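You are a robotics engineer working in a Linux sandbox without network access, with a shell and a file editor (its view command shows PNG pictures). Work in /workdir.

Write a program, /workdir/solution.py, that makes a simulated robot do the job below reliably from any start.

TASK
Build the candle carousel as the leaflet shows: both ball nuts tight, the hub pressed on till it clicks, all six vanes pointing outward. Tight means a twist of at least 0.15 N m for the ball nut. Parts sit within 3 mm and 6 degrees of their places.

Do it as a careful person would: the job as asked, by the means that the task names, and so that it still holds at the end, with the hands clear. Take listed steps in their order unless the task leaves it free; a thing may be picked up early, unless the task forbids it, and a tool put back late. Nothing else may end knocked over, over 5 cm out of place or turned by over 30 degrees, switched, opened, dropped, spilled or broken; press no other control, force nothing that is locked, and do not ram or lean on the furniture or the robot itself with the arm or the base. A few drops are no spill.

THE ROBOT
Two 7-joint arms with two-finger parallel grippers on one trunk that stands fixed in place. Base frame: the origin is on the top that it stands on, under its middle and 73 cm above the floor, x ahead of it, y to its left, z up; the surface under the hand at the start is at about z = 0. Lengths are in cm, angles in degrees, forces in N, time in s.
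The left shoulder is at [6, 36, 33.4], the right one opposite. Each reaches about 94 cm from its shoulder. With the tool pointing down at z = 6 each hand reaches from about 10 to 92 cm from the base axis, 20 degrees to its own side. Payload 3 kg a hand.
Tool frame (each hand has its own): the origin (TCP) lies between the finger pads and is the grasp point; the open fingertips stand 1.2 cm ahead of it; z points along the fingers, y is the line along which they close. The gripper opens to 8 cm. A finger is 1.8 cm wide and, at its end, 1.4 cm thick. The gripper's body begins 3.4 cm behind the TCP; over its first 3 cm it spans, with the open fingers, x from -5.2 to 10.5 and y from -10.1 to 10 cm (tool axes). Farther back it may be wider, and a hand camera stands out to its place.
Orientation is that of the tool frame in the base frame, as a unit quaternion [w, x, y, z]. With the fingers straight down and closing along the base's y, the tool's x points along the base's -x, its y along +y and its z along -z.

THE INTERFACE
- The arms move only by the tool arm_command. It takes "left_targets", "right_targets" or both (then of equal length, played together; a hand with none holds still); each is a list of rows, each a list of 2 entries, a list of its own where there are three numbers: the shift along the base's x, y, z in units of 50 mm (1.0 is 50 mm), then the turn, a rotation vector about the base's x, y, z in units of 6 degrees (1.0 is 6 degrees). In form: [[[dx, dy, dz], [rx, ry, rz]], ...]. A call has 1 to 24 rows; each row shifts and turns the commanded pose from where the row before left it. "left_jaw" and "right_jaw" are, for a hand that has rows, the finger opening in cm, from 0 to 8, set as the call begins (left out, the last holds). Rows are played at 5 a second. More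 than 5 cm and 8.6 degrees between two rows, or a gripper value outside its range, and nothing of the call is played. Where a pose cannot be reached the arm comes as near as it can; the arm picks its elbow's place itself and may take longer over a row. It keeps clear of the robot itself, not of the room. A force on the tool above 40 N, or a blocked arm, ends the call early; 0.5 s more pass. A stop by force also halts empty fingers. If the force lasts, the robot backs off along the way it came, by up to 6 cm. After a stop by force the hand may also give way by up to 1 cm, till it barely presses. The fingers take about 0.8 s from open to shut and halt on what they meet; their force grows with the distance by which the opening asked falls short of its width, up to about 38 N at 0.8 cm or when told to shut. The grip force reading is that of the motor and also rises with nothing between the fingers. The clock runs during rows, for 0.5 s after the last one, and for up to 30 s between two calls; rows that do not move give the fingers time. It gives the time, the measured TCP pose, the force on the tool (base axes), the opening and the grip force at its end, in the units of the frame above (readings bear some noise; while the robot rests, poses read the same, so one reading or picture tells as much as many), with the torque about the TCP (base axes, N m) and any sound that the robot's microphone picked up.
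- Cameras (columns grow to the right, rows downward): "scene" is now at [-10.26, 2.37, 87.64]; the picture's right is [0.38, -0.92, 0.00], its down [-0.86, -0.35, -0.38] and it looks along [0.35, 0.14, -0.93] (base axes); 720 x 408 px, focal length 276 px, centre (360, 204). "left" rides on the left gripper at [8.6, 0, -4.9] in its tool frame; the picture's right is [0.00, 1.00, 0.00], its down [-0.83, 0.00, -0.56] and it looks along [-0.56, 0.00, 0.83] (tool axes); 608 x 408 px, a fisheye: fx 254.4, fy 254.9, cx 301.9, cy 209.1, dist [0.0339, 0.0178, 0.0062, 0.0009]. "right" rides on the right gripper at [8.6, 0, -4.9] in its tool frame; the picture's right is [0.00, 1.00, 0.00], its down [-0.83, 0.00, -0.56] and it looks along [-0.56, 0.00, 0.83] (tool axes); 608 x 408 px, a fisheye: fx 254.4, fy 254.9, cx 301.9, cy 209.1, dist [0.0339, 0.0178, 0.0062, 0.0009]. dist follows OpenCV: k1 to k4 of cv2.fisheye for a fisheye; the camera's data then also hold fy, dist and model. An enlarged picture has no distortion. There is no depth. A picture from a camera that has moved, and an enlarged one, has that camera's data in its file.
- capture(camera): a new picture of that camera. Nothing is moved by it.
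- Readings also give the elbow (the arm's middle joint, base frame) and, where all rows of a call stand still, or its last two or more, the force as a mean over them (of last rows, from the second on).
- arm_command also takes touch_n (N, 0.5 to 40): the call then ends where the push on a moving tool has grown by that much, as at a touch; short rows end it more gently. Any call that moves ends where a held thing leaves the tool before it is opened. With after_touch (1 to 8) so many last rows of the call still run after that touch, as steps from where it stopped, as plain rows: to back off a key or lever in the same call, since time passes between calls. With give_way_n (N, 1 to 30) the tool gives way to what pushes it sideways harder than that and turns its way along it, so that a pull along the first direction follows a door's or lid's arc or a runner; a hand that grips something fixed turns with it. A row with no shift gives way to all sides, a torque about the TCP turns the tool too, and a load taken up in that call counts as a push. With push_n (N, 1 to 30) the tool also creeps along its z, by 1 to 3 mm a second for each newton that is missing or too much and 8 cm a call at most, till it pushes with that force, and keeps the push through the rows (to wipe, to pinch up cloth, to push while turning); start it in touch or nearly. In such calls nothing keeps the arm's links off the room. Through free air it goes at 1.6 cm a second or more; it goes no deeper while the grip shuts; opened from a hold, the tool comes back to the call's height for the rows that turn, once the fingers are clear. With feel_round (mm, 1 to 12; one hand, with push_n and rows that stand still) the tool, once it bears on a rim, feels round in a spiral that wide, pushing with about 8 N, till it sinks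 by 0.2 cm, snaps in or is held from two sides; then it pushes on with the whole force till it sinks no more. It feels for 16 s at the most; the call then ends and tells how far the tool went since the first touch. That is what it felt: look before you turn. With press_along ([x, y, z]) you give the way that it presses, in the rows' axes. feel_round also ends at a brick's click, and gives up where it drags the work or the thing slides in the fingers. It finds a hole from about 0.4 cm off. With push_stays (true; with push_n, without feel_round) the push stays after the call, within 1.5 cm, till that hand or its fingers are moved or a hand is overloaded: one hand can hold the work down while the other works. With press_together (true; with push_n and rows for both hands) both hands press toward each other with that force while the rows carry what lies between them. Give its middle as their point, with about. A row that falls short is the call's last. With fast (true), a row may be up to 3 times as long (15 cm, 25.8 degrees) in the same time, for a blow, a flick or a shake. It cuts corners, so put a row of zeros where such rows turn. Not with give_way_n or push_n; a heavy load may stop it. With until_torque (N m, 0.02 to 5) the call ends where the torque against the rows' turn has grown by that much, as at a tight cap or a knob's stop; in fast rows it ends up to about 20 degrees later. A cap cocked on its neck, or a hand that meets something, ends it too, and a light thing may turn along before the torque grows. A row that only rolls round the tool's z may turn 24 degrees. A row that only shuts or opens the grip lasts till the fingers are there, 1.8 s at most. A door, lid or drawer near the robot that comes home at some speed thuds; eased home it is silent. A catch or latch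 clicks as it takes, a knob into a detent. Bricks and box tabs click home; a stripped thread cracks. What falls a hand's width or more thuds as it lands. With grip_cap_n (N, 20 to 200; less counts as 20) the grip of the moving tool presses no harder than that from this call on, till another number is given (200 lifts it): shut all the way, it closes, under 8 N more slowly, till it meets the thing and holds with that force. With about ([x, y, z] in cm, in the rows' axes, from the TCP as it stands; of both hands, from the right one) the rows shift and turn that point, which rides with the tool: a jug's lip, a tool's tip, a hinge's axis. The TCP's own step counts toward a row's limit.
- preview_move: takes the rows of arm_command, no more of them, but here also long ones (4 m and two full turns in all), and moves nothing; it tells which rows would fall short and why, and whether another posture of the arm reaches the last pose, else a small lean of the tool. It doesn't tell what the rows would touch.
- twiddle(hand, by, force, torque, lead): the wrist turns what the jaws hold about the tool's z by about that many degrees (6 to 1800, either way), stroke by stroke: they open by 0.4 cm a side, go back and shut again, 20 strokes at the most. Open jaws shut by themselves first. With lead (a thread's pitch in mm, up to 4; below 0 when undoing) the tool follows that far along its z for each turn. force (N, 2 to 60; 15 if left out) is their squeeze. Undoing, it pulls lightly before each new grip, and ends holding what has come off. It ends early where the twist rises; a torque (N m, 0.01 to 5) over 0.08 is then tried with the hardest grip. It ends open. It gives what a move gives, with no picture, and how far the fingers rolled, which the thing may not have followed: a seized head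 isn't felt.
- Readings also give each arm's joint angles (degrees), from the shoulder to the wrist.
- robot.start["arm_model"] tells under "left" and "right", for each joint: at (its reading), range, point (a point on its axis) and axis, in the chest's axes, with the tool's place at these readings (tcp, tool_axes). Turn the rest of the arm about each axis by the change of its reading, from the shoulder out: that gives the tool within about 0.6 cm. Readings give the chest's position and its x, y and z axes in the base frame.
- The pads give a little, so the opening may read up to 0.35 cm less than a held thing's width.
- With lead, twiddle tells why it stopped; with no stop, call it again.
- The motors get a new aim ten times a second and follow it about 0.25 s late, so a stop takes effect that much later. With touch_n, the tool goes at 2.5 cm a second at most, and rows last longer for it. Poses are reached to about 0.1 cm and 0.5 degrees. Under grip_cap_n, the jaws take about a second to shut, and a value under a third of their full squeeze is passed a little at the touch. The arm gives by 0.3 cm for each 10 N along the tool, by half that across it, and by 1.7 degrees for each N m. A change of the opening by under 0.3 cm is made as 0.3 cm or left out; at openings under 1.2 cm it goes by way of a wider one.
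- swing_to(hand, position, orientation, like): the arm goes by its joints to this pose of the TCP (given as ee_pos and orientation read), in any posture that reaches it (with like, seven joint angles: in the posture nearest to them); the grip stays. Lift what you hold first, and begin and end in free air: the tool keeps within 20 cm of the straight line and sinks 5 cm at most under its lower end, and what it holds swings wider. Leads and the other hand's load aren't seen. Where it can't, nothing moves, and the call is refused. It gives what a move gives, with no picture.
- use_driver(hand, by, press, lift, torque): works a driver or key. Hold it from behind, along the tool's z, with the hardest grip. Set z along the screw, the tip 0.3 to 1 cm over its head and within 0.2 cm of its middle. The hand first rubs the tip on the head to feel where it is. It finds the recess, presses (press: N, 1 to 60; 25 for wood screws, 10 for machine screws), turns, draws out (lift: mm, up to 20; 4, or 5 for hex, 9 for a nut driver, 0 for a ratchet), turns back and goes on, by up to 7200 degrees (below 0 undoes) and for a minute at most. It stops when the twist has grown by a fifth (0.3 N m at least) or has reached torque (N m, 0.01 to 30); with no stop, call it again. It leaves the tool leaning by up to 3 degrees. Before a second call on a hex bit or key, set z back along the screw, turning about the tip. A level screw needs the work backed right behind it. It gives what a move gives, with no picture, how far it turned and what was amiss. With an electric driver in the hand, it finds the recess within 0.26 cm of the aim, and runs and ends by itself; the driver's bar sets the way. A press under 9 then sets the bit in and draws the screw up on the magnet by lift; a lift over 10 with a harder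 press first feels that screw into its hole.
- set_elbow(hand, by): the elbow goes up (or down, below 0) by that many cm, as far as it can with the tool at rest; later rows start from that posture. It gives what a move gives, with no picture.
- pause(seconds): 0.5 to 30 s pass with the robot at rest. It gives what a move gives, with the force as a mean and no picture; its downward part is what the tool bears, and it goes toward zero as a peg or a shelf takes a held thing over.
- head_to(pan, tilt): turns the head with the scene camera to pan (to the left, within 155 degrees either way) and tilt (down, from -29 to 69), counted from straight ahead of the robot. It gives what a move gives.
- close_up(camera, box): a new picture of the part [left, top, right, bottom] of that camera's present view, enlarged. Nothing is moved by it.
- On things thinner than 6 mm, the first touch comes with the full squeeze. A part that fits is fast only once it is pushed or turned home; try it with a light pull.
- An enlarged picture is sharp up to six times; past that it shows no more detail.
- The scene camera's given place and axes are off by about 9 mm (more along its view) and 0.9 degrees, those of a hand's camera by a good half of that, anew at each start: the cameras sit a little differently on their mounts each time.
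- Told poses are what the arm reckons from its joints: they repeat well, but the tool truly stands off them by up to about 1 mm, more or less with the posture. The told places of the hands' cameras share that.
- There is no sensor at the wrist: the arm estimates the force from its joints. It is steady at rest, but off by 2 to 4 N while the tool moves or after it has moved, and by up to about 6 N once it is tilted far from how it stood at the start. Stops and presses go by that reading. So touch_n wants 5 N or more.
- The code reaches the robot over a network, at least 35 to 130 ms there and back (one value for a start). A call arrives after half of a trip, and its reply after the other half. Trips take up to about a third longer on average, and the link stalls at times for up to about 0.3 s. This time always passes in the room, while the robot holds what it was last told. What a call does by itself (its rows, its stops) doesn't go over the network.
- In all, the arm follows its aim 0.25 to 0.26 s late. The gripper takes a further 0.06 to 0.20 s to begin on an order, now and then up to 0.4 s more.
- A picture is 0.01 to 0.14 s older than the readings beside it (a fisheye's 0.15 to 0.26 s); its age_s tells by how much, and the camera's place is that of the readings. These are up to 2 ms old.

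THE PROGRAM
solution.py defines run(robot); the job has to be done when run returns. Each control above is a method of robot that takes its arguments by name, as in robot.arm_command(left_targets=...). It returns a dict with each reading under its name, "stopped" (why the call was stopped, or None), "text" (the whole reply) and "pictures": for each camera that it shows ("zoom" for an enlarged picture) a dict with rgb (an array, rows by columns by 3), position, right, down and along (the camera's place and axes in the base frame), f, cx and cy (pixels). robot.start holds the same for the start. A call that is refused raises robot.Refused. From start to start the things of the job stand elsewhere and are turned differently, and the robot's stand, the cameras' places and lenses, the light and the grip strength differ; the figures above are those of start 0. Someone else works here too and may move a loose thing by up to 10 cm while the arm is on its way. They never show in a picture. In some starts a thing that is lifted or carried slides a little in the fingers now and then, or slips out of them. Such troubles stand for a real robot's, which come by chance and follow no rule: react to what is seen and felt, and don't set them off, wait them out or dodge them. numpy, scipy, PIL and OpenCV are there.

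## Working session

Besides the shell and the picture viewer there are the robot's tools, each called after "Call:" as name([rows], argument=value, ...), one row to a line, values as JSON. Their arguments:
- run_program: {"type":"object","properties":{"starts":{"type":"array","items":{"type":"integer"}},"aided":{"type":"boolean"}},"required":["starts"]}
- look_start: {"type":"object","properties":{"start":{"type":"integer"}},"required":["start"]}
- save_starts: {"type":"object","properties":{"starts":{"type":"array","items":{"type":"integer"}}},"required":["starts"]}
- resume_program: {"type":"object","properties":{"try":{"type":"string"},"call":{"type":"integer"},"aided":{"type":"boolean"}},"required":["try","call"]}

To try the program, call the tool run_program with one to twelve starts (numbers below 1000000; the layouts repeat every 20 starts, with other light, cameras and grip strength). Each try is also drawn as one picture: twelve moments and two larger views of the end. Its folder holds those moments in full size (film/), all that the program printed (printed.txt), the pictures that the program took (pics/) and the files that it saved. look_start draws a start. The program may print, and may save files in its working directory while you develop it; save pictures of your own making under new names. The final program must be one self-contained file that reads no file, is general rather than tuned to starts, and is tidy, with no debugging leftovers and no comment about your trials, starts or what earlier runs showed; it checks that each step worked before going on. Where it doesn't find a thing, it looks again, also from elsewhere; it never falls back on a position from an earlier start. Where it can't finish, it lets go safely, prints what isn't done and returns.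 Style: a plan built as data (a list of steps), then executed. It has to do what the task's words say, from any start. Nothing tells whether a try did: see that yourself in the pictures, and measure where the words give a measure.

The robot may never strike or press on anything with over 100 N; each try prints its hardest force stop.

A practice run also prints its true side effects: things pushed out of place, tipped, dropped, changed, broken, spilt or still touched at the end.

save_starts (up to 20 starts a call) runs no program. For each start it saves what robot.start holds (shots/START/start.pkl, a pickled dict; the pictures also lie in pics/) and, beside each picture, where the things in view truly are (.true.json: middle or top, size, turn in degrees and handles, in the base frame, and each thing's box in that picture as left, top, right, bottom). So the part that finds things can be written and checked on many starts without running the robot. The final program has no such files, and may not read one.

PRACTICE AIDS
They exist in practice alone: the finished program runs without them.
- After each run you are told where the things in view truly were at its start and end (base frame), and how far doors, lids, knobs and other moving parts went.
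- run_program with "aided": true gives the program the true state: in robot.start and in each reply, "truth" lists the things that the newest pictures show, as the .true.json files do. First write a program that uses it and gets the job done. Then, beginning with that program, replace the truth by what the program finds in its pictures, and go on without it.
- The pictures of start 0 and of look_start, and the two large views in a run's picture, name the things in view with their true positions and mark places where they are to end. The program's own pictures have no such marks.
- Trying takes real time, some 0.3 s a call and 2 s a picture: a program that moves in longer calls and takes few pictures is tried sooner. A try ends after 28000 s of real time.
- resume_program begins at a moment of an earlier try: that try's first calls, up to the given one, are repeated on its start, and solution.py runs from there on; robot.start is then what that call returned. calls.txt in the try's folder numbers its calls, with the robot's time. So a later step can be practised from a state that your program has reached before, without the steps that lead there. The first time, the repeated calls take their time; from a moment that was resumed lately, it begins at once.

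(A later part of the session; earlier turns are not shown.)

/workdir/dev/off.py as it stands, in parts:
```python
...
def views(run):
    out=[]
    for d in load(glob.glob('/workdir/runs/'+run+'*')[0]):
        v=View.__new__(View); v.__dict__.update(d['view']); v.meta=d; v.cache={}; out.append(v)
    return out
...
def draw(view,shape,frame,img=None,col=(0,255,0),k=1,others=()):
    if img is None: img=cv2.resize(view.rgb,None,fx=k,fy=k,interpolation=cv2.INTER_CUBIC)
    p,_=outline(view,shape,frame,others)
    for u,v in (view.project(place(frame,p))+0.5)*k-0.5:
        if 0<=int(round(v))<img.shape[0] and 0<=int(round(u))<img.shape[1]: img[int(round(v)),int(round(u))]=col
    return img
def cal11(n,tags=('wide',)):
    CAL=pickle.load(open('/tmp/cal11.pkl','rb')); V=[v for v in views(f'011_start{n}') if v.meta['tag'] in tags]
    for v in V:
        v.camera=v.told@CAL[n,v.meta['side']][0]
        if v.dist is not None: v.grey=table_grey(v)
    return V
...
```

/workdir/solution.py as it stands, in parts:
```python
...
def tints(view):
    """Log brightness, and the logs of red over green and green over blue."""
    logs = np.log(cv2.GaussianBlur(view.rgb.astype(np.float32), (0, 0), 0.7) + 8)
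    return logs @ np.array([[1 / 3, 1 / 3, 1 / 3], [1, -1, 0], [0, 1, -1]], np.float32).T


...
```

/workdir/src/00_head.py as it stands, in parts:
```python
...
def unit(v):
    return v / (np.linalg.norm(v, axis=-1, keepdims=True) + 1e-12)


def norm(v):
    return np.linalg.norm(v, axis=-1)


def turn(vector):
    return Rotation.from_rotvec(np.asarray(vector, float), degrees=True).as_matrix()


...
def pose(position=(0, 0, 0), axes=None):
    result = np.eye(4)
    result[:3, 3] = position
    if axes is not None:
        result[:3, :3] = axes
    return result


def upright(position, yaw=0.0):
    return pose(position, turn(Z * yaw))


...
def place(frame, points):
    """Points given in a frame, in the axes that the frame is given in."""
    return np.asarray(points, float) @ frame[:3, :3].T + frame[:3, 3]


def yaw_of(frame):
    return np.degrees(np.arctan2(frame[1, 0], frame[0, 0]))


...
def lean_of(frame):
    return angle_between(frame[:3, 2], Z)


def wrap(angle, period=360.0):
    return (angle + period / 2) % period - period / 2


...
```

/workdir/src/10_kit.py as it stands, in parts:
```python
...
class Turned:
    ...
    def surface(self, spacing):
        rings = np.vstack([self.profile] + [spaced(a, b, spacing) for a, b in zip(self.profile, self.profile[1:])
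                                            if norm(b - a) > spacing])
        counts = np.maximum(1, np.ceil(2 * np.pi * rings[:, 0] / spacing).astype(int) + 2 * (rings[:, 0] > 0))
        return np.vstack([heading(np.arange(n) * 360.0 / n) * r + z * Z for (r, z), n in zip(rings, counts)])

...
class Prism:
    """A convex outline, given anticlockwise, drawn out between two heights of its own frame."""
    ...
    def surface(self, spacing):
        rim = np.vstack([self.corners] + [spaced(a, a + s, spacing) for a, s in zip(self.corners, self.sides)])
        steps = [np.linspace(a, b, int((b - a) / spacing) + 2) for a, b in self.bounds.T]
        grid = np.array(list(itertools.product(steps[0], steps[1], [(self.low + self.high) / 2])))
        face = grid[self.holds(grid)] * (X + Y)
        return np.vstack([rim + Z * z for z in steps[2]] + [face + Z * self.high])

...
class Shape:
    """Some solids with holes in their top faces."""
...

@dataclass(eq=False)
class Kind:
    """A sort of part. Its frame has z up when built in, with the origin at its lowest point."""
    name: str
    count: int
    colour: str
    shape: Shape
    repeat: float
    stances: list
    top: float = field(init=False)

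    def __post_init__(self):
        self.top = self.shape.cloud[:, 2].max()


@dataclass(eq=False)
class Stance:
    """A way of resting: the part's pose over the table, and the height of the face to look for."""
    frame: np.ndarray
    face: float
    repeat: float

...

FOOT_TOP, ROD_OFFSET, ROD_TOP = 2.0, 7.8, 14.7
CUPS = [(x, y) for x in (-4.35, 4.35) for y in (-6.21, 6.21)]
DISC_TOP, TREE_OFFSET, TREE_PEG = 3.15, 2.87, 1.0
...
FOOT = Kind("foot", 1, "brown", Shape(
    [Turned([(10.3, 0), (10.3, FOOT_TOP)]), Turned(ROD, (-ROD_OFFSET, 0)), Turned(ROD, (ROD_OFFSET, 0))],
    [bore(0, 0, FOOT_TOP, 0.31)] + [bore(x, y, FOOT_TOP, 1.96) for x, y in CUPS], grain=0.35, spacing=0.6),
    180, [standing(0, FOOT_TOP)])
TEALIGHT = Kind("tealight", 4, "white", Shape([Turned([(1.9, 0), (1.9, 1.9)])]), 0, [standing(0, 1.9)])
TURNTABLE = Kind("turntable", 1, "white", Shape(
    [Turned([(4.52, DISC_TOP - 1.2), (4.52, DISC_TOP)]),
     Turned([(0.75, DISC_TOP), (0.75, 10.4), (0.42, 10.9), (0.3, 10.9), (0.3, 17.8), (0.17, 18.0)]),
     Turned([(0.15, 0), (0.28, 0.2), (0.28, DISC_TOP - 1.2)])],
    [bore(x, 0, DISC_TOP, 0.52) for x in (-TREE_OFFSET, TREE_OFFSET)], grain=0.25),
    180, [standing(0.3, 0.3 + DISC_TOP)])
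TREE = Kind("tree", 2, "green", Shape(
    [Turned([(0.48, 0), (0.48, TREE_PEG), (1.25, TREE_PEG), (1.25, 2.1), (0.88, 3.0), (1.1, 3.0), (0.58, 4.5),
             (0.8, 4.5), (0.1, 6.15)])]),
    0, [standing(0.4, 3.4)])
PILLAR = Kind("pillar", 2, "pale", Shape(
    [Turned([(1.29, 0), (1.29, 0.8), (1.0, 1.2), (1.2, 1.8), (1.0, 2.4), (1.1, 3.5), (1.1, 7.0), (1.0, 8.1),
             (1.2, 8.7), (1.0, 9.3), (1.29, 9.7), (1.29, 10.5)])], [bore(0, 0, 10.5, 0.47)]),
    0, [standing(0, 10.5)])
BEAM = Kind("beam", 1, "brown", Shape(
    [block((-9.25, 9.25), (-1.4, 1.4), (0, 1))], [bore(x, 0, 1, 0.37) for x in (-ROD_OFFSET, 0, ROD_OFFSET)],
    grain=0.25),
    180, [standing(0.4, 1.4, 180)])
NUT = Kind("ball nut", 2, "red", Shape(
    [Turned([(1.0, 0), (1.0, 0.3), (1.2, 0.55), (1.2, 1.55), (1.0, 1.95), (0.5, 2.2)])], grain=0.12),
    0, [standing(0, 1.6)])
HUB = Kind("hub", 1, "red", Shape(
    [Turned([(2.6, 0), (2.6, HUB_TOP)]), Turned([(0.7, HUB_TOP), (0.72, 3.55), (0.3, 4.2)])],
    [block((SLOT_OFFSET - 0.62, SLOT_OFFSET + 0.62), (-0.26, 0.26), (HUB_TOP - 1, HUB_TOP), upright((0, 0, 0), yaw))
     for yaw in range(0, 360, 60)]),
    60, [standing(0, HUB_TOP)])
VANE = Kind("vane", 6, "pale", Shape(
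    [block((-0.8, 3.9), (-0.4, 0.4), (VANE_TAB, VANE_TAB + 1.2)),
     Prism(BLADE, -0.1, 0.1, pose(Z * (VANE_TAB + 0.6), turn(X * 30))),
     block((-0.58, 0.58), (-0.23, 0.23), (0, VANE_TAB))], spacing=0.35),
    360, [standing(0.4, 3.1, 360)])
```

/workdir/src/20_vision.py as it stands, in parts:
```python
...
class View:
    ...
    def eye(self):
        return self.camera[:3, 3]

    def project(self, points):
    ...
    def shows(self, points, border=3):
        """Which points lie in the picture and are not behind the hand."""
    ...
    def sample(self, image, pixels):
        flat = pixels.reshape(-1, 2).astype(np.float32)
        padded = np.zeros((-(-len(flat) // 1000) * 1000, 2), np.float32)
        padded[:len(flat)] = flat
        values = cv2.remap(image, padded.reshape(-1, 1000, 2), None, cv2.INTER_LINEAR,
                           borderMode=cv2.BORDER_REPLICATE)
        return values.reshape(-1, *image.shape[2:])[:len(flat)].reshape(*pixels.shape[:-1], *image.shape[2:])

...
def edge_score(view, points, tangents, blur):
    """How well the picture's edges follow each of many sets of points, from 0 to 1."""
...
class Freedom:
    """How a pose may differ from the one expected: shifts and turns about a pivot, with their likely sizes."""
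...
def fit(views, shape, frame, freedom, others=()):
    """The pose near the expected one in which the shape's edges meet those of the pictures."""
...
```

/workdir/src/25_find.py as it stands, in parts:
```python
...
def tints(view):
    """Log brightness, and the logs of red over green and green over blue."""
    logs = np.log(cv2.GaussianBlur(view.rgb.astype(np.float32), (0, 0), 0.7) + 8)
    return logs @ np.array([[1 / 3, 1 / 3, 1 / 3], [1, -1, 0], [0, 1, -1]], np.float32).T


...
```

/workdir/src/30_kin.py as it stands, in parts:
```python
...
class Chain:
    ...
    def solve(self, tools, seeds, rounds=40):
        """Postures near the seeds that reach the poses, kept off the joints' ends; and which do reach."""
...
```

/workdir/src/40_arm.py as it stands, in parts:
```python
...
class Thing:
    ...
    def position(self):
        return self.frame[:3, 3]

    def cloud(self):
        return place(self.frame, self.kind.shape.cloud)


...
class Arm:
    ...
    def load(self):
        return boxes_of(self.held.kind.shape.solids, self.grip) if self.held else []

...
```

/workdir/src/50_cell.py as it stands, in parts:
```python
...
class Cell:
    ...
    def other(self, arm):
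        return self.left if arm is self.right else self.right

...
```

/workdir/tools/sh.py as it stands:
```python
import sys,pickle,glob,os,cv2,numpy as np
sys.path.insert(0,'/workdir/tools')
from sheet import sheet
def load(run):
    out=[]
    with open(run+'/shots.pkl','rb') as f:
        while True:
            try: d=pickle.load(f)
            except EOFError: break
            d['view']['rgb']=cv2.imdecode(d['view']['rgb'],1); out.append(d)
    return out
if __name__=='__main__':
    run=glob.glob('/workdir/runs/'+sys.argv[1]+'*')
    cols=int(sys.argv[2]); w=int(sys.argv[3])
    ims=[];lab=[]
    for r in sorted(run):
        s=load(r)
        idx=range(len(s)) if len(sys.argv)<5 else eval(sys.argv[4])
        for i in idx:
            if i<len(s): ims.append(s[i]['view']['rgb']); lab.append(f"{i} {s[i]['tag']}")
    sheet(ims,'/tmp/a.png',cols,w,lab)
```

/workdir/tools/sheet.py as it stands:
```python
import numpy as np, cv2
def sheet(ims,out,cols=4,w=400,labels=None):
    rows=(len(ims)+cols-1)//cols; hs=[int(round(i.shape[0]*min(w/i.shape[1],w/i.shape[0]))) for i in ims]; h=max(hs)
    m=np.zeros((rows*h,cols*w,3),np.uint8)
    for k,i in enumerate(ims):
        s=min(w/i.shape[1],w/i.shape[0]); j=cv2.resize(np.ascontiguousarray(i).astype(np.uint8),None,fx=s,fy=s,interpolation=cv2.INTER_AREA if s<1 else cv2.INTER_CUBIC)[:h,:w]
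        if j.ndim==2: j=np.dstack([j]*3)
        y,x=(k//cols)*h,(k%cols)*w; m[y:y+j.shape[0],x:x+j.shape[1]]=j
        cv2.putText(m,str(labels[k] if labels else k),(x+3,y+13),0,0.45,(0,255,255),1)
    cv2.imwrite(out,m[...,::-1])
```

View /tmp/a.png

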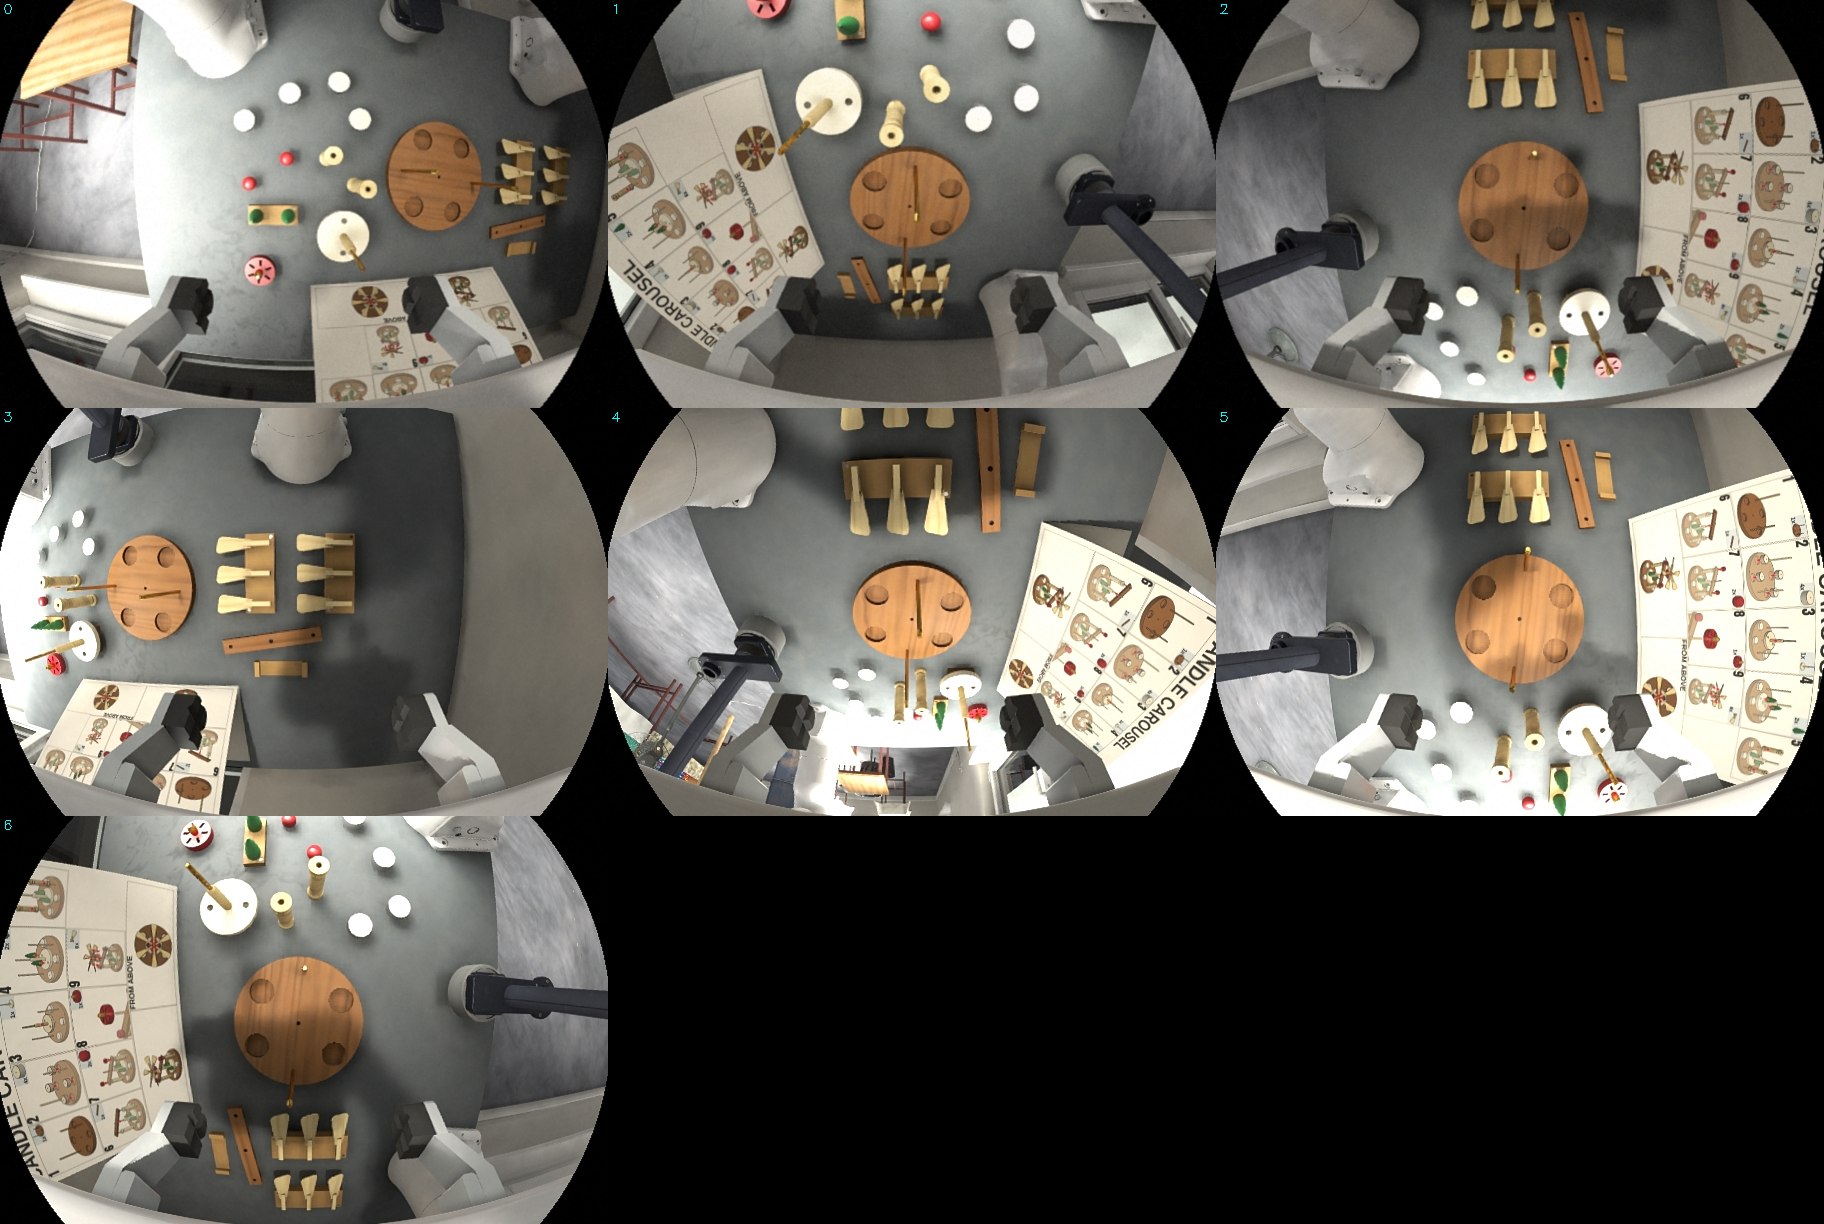

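```bash
cd /workdir; cat >> dev/off.py <<'EOF'
def ray(v,px):
    d=(np.array(px,float)-v.centre)/v.focal; r=norm(d)
    if v.dist is not None:
        th=r
        for _ in range(20): th=r/np.polyval([*v.dist[::-1],1],th**2)
        loc=np.r_[d/r*np.sin(th),np.cos(th)]
    else: loc=unit(np.r_[d,1])
    return v.camera[:3,:3]@loc
def onz(v,px,z=0):
    d=ray(v,px); return v.eye+d*(z-v.eye[2])/d[2]
def tri(*obs):
    A=np.zeros((3,3));b=np.zeros(3)
    for v,px in obs:
        d=ray(v,px);M=np.eye(3)-np.outer(d,d);A+=M;b+=M@v.eye
    return np.linalg.solve(A,b)
EOF
python3 - <<'EOF'
exec(open('/workdir/dev/off.py').read())
V=cal11(3)
print(onz(V[0],(311,285)),onz(V[0],(491,267)),onz(V[3],(85,272)),onz(V[3],(239,278)),onz(V[4],(436,113)),'back',onz(V[4],(528,113)))
W=views('010_start0')
print('s0 bottom',onz(W[1],(205,148)),onz(W[3],(400,190)),onz(W[2],(359,236)),'top',tri((W[1],(16,210)),(W[3],(579,261))), 'back',onz(W[1],(115,157)))
# colour of paper, rack, vane
def tint(v,p): return v.sample(tints(v),v.project(np.array([p],float)))[0]-np.r_[0,v.grey]
for n in (1,3,4,5):
    V=cal11(n)
    for v in (V[0],V[3],V[4],V[2]):
        print(n,'rack',tint(v,(27.1,28,1.9)),'blade',tint(v,(29.7,23,2.5)),'stem',tint(v,(29.7,28.5,3.1)),'paper',tint(v,(57,-8,5)) )
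EOF
```

```text
[ 53.26 -18.09  -0.  ] [51.36 24.24  0.  ] [ 53.43 -18.42   0.  ] [51.58 23.39  0.  ] [52.05 23.14  0.  ] back [70.99 25.66  0.  ]
s0 bottom [52.82  3.01  0.  ] [54.04  2.45  0.  ] [52.21 45.33  0.  ] top [69.57  3.42 25.67] back [72.94  3.35  0.  ]
1 rack [4.61 0.29 0.45] blade [5.13 0.14 0.3 ] stem [5.11 0.14 0.29] paper [5.16 0.07 0.09]
1 rack [4.94 0.24 0.42] blade [5.36 0.09 0.26] stem [5.33 0.1  0.26] paper [5.37 0.05 0.05]
1 rack [4.16 0.26 0.42] blade [4.97 0.13 0.29] stem [4.65 0.14 0.28] paper [5.37 0.06 0.06]
1 rack [4.69 0.27 0.44] blade [5.18 0.13 0.28] stem [5.13 0.14 0.29] paper [5.2  0.02 0.02]
3 rack [4.59 0.29 0.45] blade [5.08 0.14 0.31] stem [4.6  0.21 0.4 ] paper [4.89 0.16 0.31]
3 rack [5.05 0.24 0.42] blade [5.45 0.04 0.27] stem [5.43 0.07 0.25] paper [5.17 0.15 0.26]
3 rack [4.41 0.25 0.42] blade [5.01 0.13 0.28] stem [4.97 0.13 0.29] paper [5.29 0.13 0.25]
3 rack [4.7  0.27 0.43] blade [5.18 0.13 0.29] stem [4.97 0.15 0.3 ] paper [5.24 0.02 0.02]
4 rack [4.53 0.28 0.45] blade [5.01 0.14 0.32] stem [4.79 0.16 0.32] paper [5.07 0.05 0.07]
4 rack [4.84 0.25 0.43] blade [5.31 0.12 0.28] stem [5.26 0.13 0.27] paper [5.4  0.06 0.06]
4 rack [4.22 0.24 0.39] blade [4.95 0.12 0.3 ] stem [4.7  0.12 0.29] paper [5.51 0.04 0.07]
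4 rack [4.72 0.27 0.45] blade [5.18 0.13 0.29] stem [5.1  0.13 0.29] paper [5.22 0.06 0.07]
5 rack [4.61 0.27 0.46] blade [5.09 0.13 0.3 ] stem [4.96 0.15 0.29] paper [4.25 0.26 0.37]
5 rack [5.   0.25 0.43] blade [5.43 0.08 0.26] stem [5.42 0.1  0.25] paper [4.89 0.15 0.22]
5 rack [4.35 0.25 0.42] blade [5.31 0.12 0.28] stem [4.86 0.13 0.28] paper [4.72 0.21 0.25]
5 rack [4.76 0.27 0.45] blade [5.25 0.13 0.29] stem [5.22 0.13 0.28] paper [4.69 0.15 0.3 ]
```

```bash
cd /workdir; cat > src/25_find.py <<'EOF'


# ---------------------------------------------------------------------------- finding things

GRAIN = 0.25
TABLE = np.stack(np.meshgrid(np.arange(0, 80, GRAIN), np.arange(-58, 64, GRAIN), [0.0], indexing="ij"), -1)[:, :, 0]

# Each colour, relative to the table's grey: its hue, the hue's tolerance, its least and its most strength.
COLOURS = {"brown": (47, 9, 0.36, 2), "pale": (66, 14, 0.2, 0.4), "tan": (59, 7, 0.42, 2), "red": (0, 25, 0.22, 9),
           "green": (130, 35, 0.25, 9), "paper": (50, 40, 0.05, 9)}


def rise(value, low, high):
    return np.clip((value - low) / (high - low), 0, 1)


def tints(view):
    """Log brightness, and the logs of red over green and green over blue."""
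    logs = np.log(cv2.GaussianBlur(view.rgb.astype(np.float32), (0, 0), 0.7) + 8)
    return logs @ np.array([[1 / 3, 1 / 3, 1 / 3], [1, -1, 0], [0, 1, -1]], np.float32).T


def table_grey(view):
    spots = TABLE[50:200:4, 70:400:4].reshape(-1, 3)
    pixels = view.project(spots[view.shows(spots)])
    return np.median(view.sample(tints(view), pixels)[view.sample(view.rgb, pixels).max(1) < 235], 0)[1:]


def likeness(view, colour):
    """How much each pixel is of that colour, from 0 to 1. White counts by how it outshines its surroundings."""
    tint = tints(view)
    a, b = np.moveaxis(tint[..., 1:] - view.grey, -1, 0).astype(np.float32)
    strength = np.hypot(a, b)
    if colour == "white":
        surroundings = cv2.medianBlur((tint[..., 0] * 40).astype(np.uint8), 101) / np.float32(40)
        return rise(tint[..., 0] - surroundings, 0.05, 0.3) * rise(strength, 0.26, 0.16)
    hue, tolerance, least, most = COLOURS[colour]
    off_hue = abs(wrap(np.degrees(np.arctan2(b, a)) - hue))
    return (rise(strength, 0.6 * least, 1.1 * least) * rise(strength, 1.2 * most, 0.95 * most)
            * rise(off_hue, 1.6 * tolerance, 0.8 * tolerance))


def usable(view, screens):
    """The pixels of a wide view that show the table's things: not the rim, a screen or a glaring patch."""
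    mask = np.zeros(view.rgb.shape[:2], np.uint8)
    cv2.circle(mask, tuple(int(v) for v in view.centre), int(0.46 * view.size[0]), 1, -1)
    for middle, half in [*view.blinds, *screens]:
        ticks = [np.linspace(-size, size, 2 + int(size / 2)) for size in half + 0.2]
        grid = view.project(place(middle, np.stack(np.meshgrid(*ticks, indexing="ij"), -1))).astype(np.int32)
        for i, j, k in np.ndindex(*np.subtract(grid.shape[:3], 1)):
            corners = grid[i:i + 2, j:j + 2, k:k + 2].reshape(-1, 2)
            if abs(corners - view.centre).max() < view.size[0]:
                cv2.fillConvexPoly(mask, cv2.convexHull(corners), 0)
    mask[[0, -1]] = 0
    return mask * rise(cv2.medianBlur(view.rgb[..., 1].copy(), 101).astype(np.float32), 250, 190)


class Survey:
    """Wide views of the table, laid flat over each other."""

    def __init__(self, views, screens):
        self.views, self.maps = views, {}
        self.masks = [usable(view, screens) for view in views]

    def weight(self, view, mask, spots):
        toward = view.eye - spots
        return view.sample(mask, view.project(spots)) * (toward[..., 2] / norm(toward) ** 2 * 40) ** 2

    def best_views(self, point, count=3):
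        weights = [self.weight(view, mask, point[None])[0] for view, mask in zip(self.views, self.masks)]
        return [self.views[k] for k in np.argsort(weights)[::-1][:count] if weights[k] > 0.2 * max(weights)]

    def flat(self, colour, height):
        """How much the table's grid, raised to that height, shows that colour."""
        if colour not in self.maps:
            self.maps[colour] = [likeness(view, colour) for view in self.views]
        spots, total, weight = TABLE + Z * height, 0, 0.01
        for view, mask, image in zip(self.views, self.masks, self.maps[colour]):
            share = self.weight(view, mask, spots)
            total, weight = total + share * view.sample(image, view.project(spots)), weight + share
        return (total / weight).astype(np.float32)

    def candidates(self, kind, stance, count):
        """Poses at which the table shows a patch like the part in that stance, the likeliest first."""
        flat = np.mean([self.flat(kind.colour, height) for height in stance.faces], 0)
        scores = [cv2.filter2D(flat, -1, footprint(kind.shape, upright((0, 0, 0), yaw) @ stance.frame),
                               borderType=cv2.BORDER_CONSTANT) for yaw in stance.yaws]
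        best, which = np.max(scores, 0), np.argmax(scores, 0)
        peaks = np.argwhere((best == cv2.dilate(best, np.ones((11, 11)))) & (best > 0.12))
        peaks = sorted(map(tuple, peaks), key=lambda peak: -best[peak])[:count]
        return [(best[peak], upright(TABLE[peak], stance.yaws[which[peak]]) @ stance.frame) for peak in peaks]

    def find(self, kind, count, known):
        """Up to so many things of a kind, apart from the known ones."""
        rated = []
        for stance in kind.stances:
            for score, frame in self.candidates(kind, stance, count + 5):
                views = self.best_views(place(frame, kind.shape.cloud.mean(0)))
                if views and not any(overlap(Thing(kind, frame), thing) for thing in known):
                    sighting = fit(views, kind.shape, frame, stance.freedom(frame, 0.6), known)
                    rated.append((score * sighting.match, Thing(kind, sighting.frame)))
                    say('   ', kind.name, score, sighting.match, sighting.frame[:3, 3], yaw_of(sighting.frame), lean_of(sighting.frame))
        found = []
        for merit, thing in sorted(rated, key=lambda item: -item[0]):
            if merit > 0.15 and len(found) < count and not any(overlap(thing, other) for other in found):
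                found.append(thing)
        return found


def footprint(shape, frame):
    """A filter for the table's grid: the mean within a shape seen from above, less that in a ring round it."""
    reach = int(norm(place(frame, shape.cloud)[:, :2]).max() / GRAIN) + 6
    inside = np.zeros((2 * reach + 1, 2 * reach + 1), np.uint8)
    for solid in shape.solids:
        cells = place(frame @ solid.frame, solid.surface(1.0))[:, 1::-1] / GRAIN + reach
        cv2.fillConvexPoly(inside, cv2.convexHull(np.round(cells).astype(np.int32)), 1)
    depth, distance = (cv2.distanceTransform(mask, cv2.DIST_L2, 3) for mask in (inside, 1 - inside))
    within, ring = (depth > 1.2) & (depth < 10), (distance > 0.5) & (distance < 3.5)
    return (within / within.sum() - ring / ring.sum()).astype(np.float32)


def overlap(one, other):
    """Whether the middle of one thing lies in the other, as seen from above."""
    def covers(a, b):
        return norm(a.cloud()[:, :2] - b.cloud()[:, :2].mean(0)).min() < 0.8
    return covers(one, other) or covers(other, one)
EOF
python3 - <<'EOF'
p='/workdir/src/10_kit.py'; s=open(p).read()
a=s.index('@dataclass(eq=False)\nclass Stance'); b=s.index('FOOT_TOP, ROD_OFFSET')
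s=s[:a]+'''@dataclass(eq=False)
class Stance:
    """A way of resting: the part's pose over the table, the heights at which to look for it,
    the ways it may face, and how far its height and lean may differ."""
    frame: np.ndarray
    faces: tuple
    yaws: tuple = (0,)
    lift: float = 0.1
    lean: float = 0.2

    def freedom(self, frame, search, swing=5.0):
        swing *= len(self.yaws) > 1
        return Freedom(pose(frame[:3, 3]), np.array([search, search, self.lift, self.lean, self.lean, swing]),
                       np.array([search, search, self.lift * (self.lift > 0.3), 0, 0, swing]))


def standing(height, *faces, **more):
    return Stance(pose(Z * height), faces, **more)


'''+s[b:]
s=s.replace('[standing(0, FOOT_TOP)]','[standing(0, FOOT_TOP)]').replace('[standing(0.3, 0.3 + DISC_TOP)]','[standing(0.3, 0.3 + DISC_TOP)]')
s=s.replace('[standing(0, 10.5)]','[standing(0, 1, 4, 7, 10.4)]').replace('[standing(0.4, 1.4, 180)]','[standing(0.5, 1.5, yaws=range(0, 180, 6), lift=0.6, lean=4)]')
s=s.replace('[standing(0.4, 3.1, 360)]','[standing(0.4, 2.8, yaws=range(0, 360, 6))]')
s=s.replace('''    """A sort of part. Its frame''','''    """A sort of part. Its frame''')
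s+='''LEAFLET = Kind("leaflet", 1, "paper", Shape(
    [Prism([(0, 0), (19, 0), (16.4, 25)], -21, 21, pose(axes=turn(X * 90)))], grain=0.8, spacing=1.0),
    360, [standing(0, 0.5, yaws=range(-30, 31, 3))])
'''
open(p,'w').write(s)
EOF
cat > dev/f1.py <<'EOF'
exec(open('/workdir/dev/off.py').read())
VERB=len(sys.argv)>2
def say(*a):
    if VERB: print(*[round(float(x),2) if isinstance(x,(float,np.floating)) else x for x in a])
BASES=[(pose((6,y,20)),np.array([9.,9,20])) for y in (-36,36)]+[(pose((0,0,10)),np.array([5.,5,10]))]
for n in eval(sys.argv[1]):
    V=cal11(n); t=time.time()
    S=Survey(V,BASES); known=S.find(LEAFLET,1,[])
    S=Survey(V,BASES+[(known[0].frame@pose((8.2,0,12.5),turn(Y*33.3)),np.array([.2,21,15]))])
    for kind in (FOOT,TURNTABLE,TREE,HUB,BEAM,VANE,PILLAR,TEALIGHT,NUT):
        known+=S.find(kind,kind.count,known)
    print(n,round(time.time()-t),len(known),[(k.kind.name[:4],*k.position.round(1).tolist(),round(yaw_of(k.frame))) for k in known])
    ims=[]
    for v in (V[0],V[3],V[2]):
        img=None
        for k in known: img=draw(v,k.kind.shape,k.frame,img,(255,0,255),2)
        ims.append(img)
    sheet(ims[:2],'/tmp/a.png',2,900)
EOF
python3 dev/f1.py [3] v
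```

```text
    leaflet 0.47 0.72 [52.21  2.85  0.06] 2.55 0.1
    leaflet 0.43 0.26 [61.86  3.14  0.03] 5.86 0.03
    leaflet 0.38 0.39 [60.66 41.85  0.  ] 0.01 0.03
    leaflet 0.35 0.2 [61.44 -3.14 -0.  ] 3.52 0.03
    leaflet 0.35 0.18 [61.37  7.2   0.01] -5.05 0.02
    leaflet 0.34 0.19 [61.13 10.98 -0.  ] 5.71 0.02
    foot 0.84 0.31 [31.61  5.45 -0.04] 0.0 0.0
    foot 0.16 0.22 [31.82 35.45  0.02] -0.0 0.0
    foot 0.15 0.13 [50.78 27.18  0.  ] -0.0 0.01
    foot 0.14 0.15 [39.75 30.   -0.  ] -0.0 0.01
    foot 0.13 0.09 [49.46 35.42  0.  ] 0.0 0.01
    turntable 0.77 0.8 [ 42.34 -12.92   0.4 ] -0.0 0.11
    turntable 0.33 0.1 [ 59.19 -54.57   0.29] 0.0 0.0
    turntable 0.31 0.16 [ 53.77 -40.07   0.3 ] -0.0 0.02
    turntable 0.26 0.21 [ 54.4  -42.97   0.3 ] -0.0 0.01
    turntable 0.24 0.2 [ 55.34 -46.97   0.26] 0.0 0.01
    turntable 0.24 0.12 [ 65.38 -35.05   0.3 ] -0.0 0.02
    tree 0.82 0.62 [ 38.83 -22.47   0.4 ] 0.0 0.01
    tree 0.75 0.64 [ 39.27 -28.24   0.38] -0.0 0.02
    tree 0.13 0.32 [35.26 22.67  0.43] 0.0 0.01
    hub 0.4 0.64 [ 49.47 -27.78   0.03] -0.0 0.01
    hub 0.36 0.24 [ 33.48 -28.22  -0.01] 0.0 0.0
    hub 0.35 0.6 [ 49.86 -27.76   0.01] 0.0 0.01
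    hub 0.27 0.18 [ 29.1  -23.02  -0.  ] 0.0 0.0
    hub 0.19 0.23 [ 15.03 -55.98  -0.  ] 0.0 0.01
    hub 0.18 0.3 [ 11.45 -56.07   0.01] 0.0 0.0
    beam 0.85 0.71 [42.05 30.16 -0.38] 98.25 0.65
    beam 0.29 0.24 [47.06 29.09  0.39] 90.0 2.81
    beam 0.29 0.25 [47.07 29.16  0.36] 89.91 2.91
    beam 0.29 0.26 [47.09 29.23  0.32] 89.92 2.97
    beam 0.29 0.25 [47.09 29.27  0.31] 89.83 3.03
    beam 0.29 0.24 [47.07 29.72  0.37] 90.27 2.79
    vane 0.8 0.64 [29.79 29.76  0.43] -90.56 0.02
    vane 0.78 0.72 [29.76 43.73  0.37] -90.04 0.01
    vane 0.76 0.65 [24.55 29.77  0.41] -90.01 0.03
    vane 0.72 0.74 [24.55 43.74  0.37] -89.67 0.02
    vane 0.71 0.71 [34.98 43.67  0.35] -90.49 0.02
    vane 0.6 0.21 [25.91 18.96  0.4 ] 106.43 0.0
    vane 0.59 0.59 [34.9  29.71  0.42] -89.98 0.01
    vane 0.58 0.25 [28.19 18.64  0.4 ] 73.64 0.0
    vane 0.58 0.21 [25.79 32.72  0.4 ] 104.25 0.0
    vane 0.57 0.22 [31.17 18.12  0.4 ] 104.62 0.0
    vane 0.56 0.26 [33.21 32.82  0.4 ] 73.78 0.0
    pillar 0.5 0.57 [ 28.9  -15.83   0.01] 0.0 0.03
    pillar 0.48 0.63 [ 33.54 -10.81   0.06] 0.0 0.02
    tealight 0.89 0.78 [ 15.22 -13.71  -0.08] 0.0 0.01
    tealight 0.87 0.67 [ 17.44 -22.42  -0.1 ] -0.0 0.01
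    tealight 0.85 0.78 [ 21.9  -10.09  -0.01] -0.0 0.01
    tealight 0.83 0.67 [ 22.29 -30.37  -0.03] -0.0 0.01
    tealight 0.51 0.27 [ 69.68 -43.8   -0.03] -0.0 0.0
    tealight 0.34 0.29 [ 58.79 -55.22  -0.03] 0.0 0.01
    tealight 0.33 0.06 [ 66.11 -36.56  -0.01] -0.0 0.0
    ball nut 0.74 0.79 [ 29.03 -22.91  -0.06] -0.0 0.01
    ball nut 0.71 0.84 [ 33.45 -29.64  -0.07] -0.0 0.01
    ball nut 0.38 0.59 [ 12.02 -55.56   0.03] 0.0 0.01
    ball nut 0.37 0.4 [ 12.08 -57.42   0.03] 0.0 0.0
    ball nut 0.36 0.57 [  9.19 -57.09   0.  ] 0.0 0.0
3 12 21 [('leaf', 52.2, 2.8, 0.1, 3), ('foot', 31.6, 5.4, -0.0, 0), ('turn', 42.3, -12.9, 0.4, 0), ('tree', 38.8, -22.5, 0.4, 0), ('tree', 39.3, -28.2, 0.4, 0), ('hub', 49.5, -27.8, 0.0, 0), ('beam', 42.1, 30.2, -0.4, 98), ('vane', 29.8, 43.7, 0.4, -90), ('vane', 24.6, 43.7, 0.4, -90), ('vane', 29.8, 29.8, 0.4, -91), ('vane', 35.0, 43.7, 0.4, -90), ('vane', 24.5, 29.8, 0.4, -90), ('vane', 34.9, 29.7, 0.4, -90), ('pill', 33.5, -10.8, 0.1, 0), ('pill', 28.9, -15.8, 0.0, 0), ('teal', 15.2, -13.7, -0.1, 0), ('teal', 21.9, -10.1, -0.0, 0), ('teal', 17.4, -22.4, -0.1, 0), ('teal', 22.3, -30.4, -0.0, 0), ('ball', 33.4, -29.6, -0.1, 0), ('ball', 29.0, -22.9, -0.1, 0)]
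```

View /tmp/a.png

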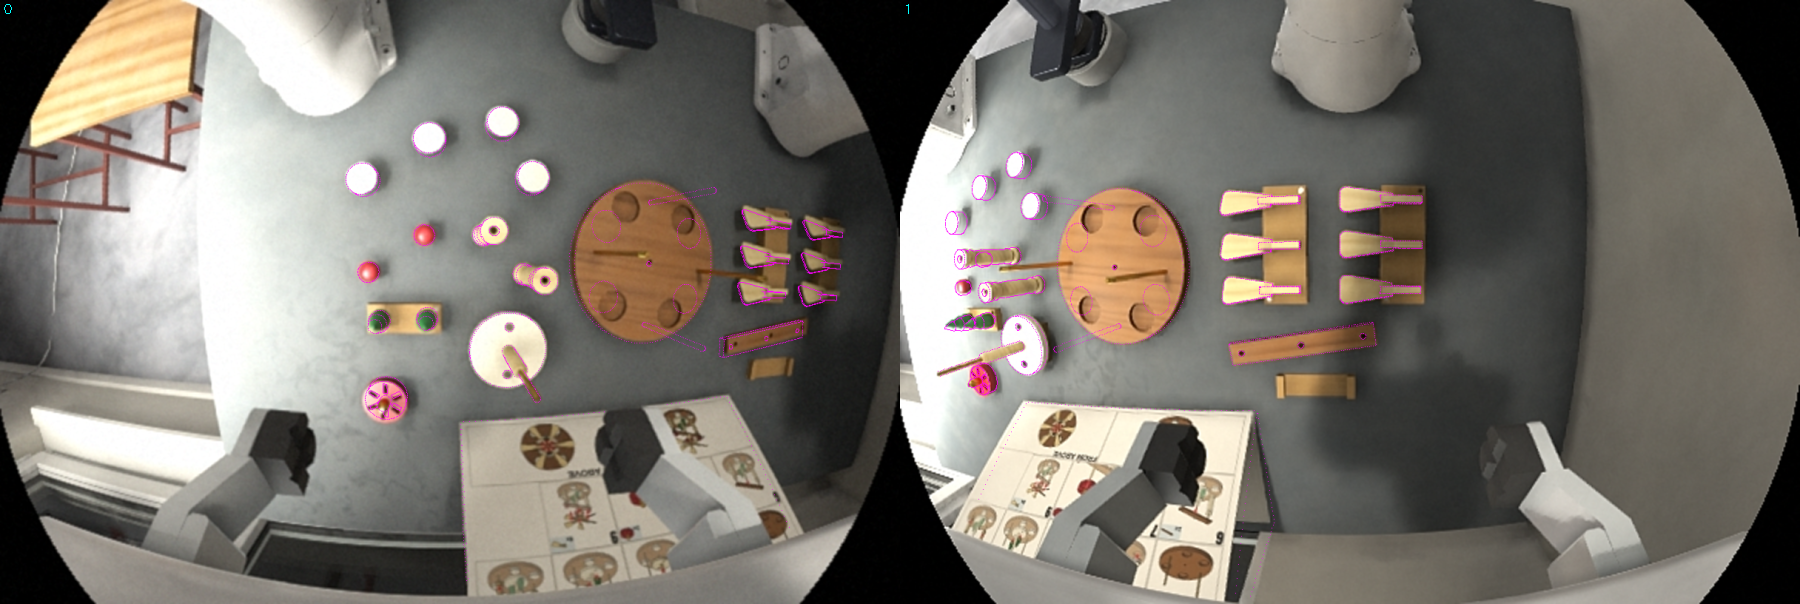

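```bash
cd /workdir; python3 - <<'EOF'
exec(open('/workdir/dev/off.py').read())
def say(*a): pass
BASES=[(pose((6,y,20)),np.array([9.,9,20])) for y in (-36,36)]+[(pose((0,0,10)),np.array([5.,5,10]))]
D=[]
CAL=pickle.load(open('/tmp/cal11.pkl','rb'))
for n in (1,3,4,5):
    V=cal11(n); L=Survey(V,BASES).find(LEAFLET,1,[])[0]; print(L.position,yaw_of(L.frame))
    if n==1:
        W=views('010_start1')
        for w in W: w.camera=w.told@CAL[1,w.meta['side']][0]
        V=V+W
    D.append((V,L.frame))
def sc(p,t):
    tot=0;n=0
    for V,f in D:
        for v in V:
            P=place(f,p); m=v.shows(P)
            if m.sum()>5: tot+=edge_score(v,P[m],np.broadcast_to(f[:3,:3]@t,P[m].shape),1.0)*m.sum(); n+=m.sum()
    return tot/max(n,1),n
best=[]
for lean in np.arange(14,36,1.):
    d=np.array([np.sin(np.radians(lean)),0,np.cos(np.radians(lean))])
    p=np.vstack([np.arange(2,28,0.5)[:,None]*d+Y*s*21 for s in (-1,1)])
    best.append((round(float(sc(p,d)[0]),2),lean))
print(best); lean=max(best)[1]; d=np.array([np.sin(np.radians(lean)),0,np.cos(np.radians(lean))])
print([(L,round(float(sc(L*d+np.arange(-21,21,.5)[:,None]*Y,Y)[0]),2)) for L in np.arange(26,38,0.5).tolist()])
EOF
```

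```text
[51.82  3.16  0.16] -1.284922773180225
[52.21  2.85  0.06] 2.5513766484871674
[53.93 10.06  0.04] -0.39230953665306134
[53.    1.17  0.19] 3.2073157606366896
[(0.27, np.float64(14.0)), (0.29, np.float64(15.0)), (0.31, np.float64(16.0)), (0.32, np.float64(17.0)), (0.35, np.float64(18.0)), (0.37, np.float64(19.0)), (0.39, np.float64(20.0)), (0.42, np.float64(21.0)), (0.45, np.float64(22.0)), (0.48, np.float64(23.0)), (0.51, np.float64(24.0)), (0.55, np.float64(25.0)), (0.59, np.float64(26.0)), (0.61, np.float64(27.0)), (0.64, np.float64(28.0)), (0.64, np.float64(29.0)), (0.61, np.float64(30.0)), (0.54, np.float64(31.0)), (0.49, np.float64(32.0)), (0.43, np.float64(33.0)), (0.39, np.float64(34.0)), (0.36, np.float64(35.0))]
[(26.0, 0.07), (26.5, 0.05), (27.0, 0.21), (27.5, 0.37), (28.0, 0.23), (28.5, 0.13), (29.0, 0.11), (29.5, 0.31), (30.0, 0.49), (30.5, 0.32), (31.0, 0.09), (31.5, 0.0), (32.0, 0.0), (32.5, 0.0), (33.0, 0.0), (33.5, 0.0), (34.0, 0.0), (34.5, 0.0), (35.0, 0.0), (35.5, 0.0), (36.0, 0.0), (36.5, 0.0), (37.0, 0.0), (37.5, 0.0)]
```

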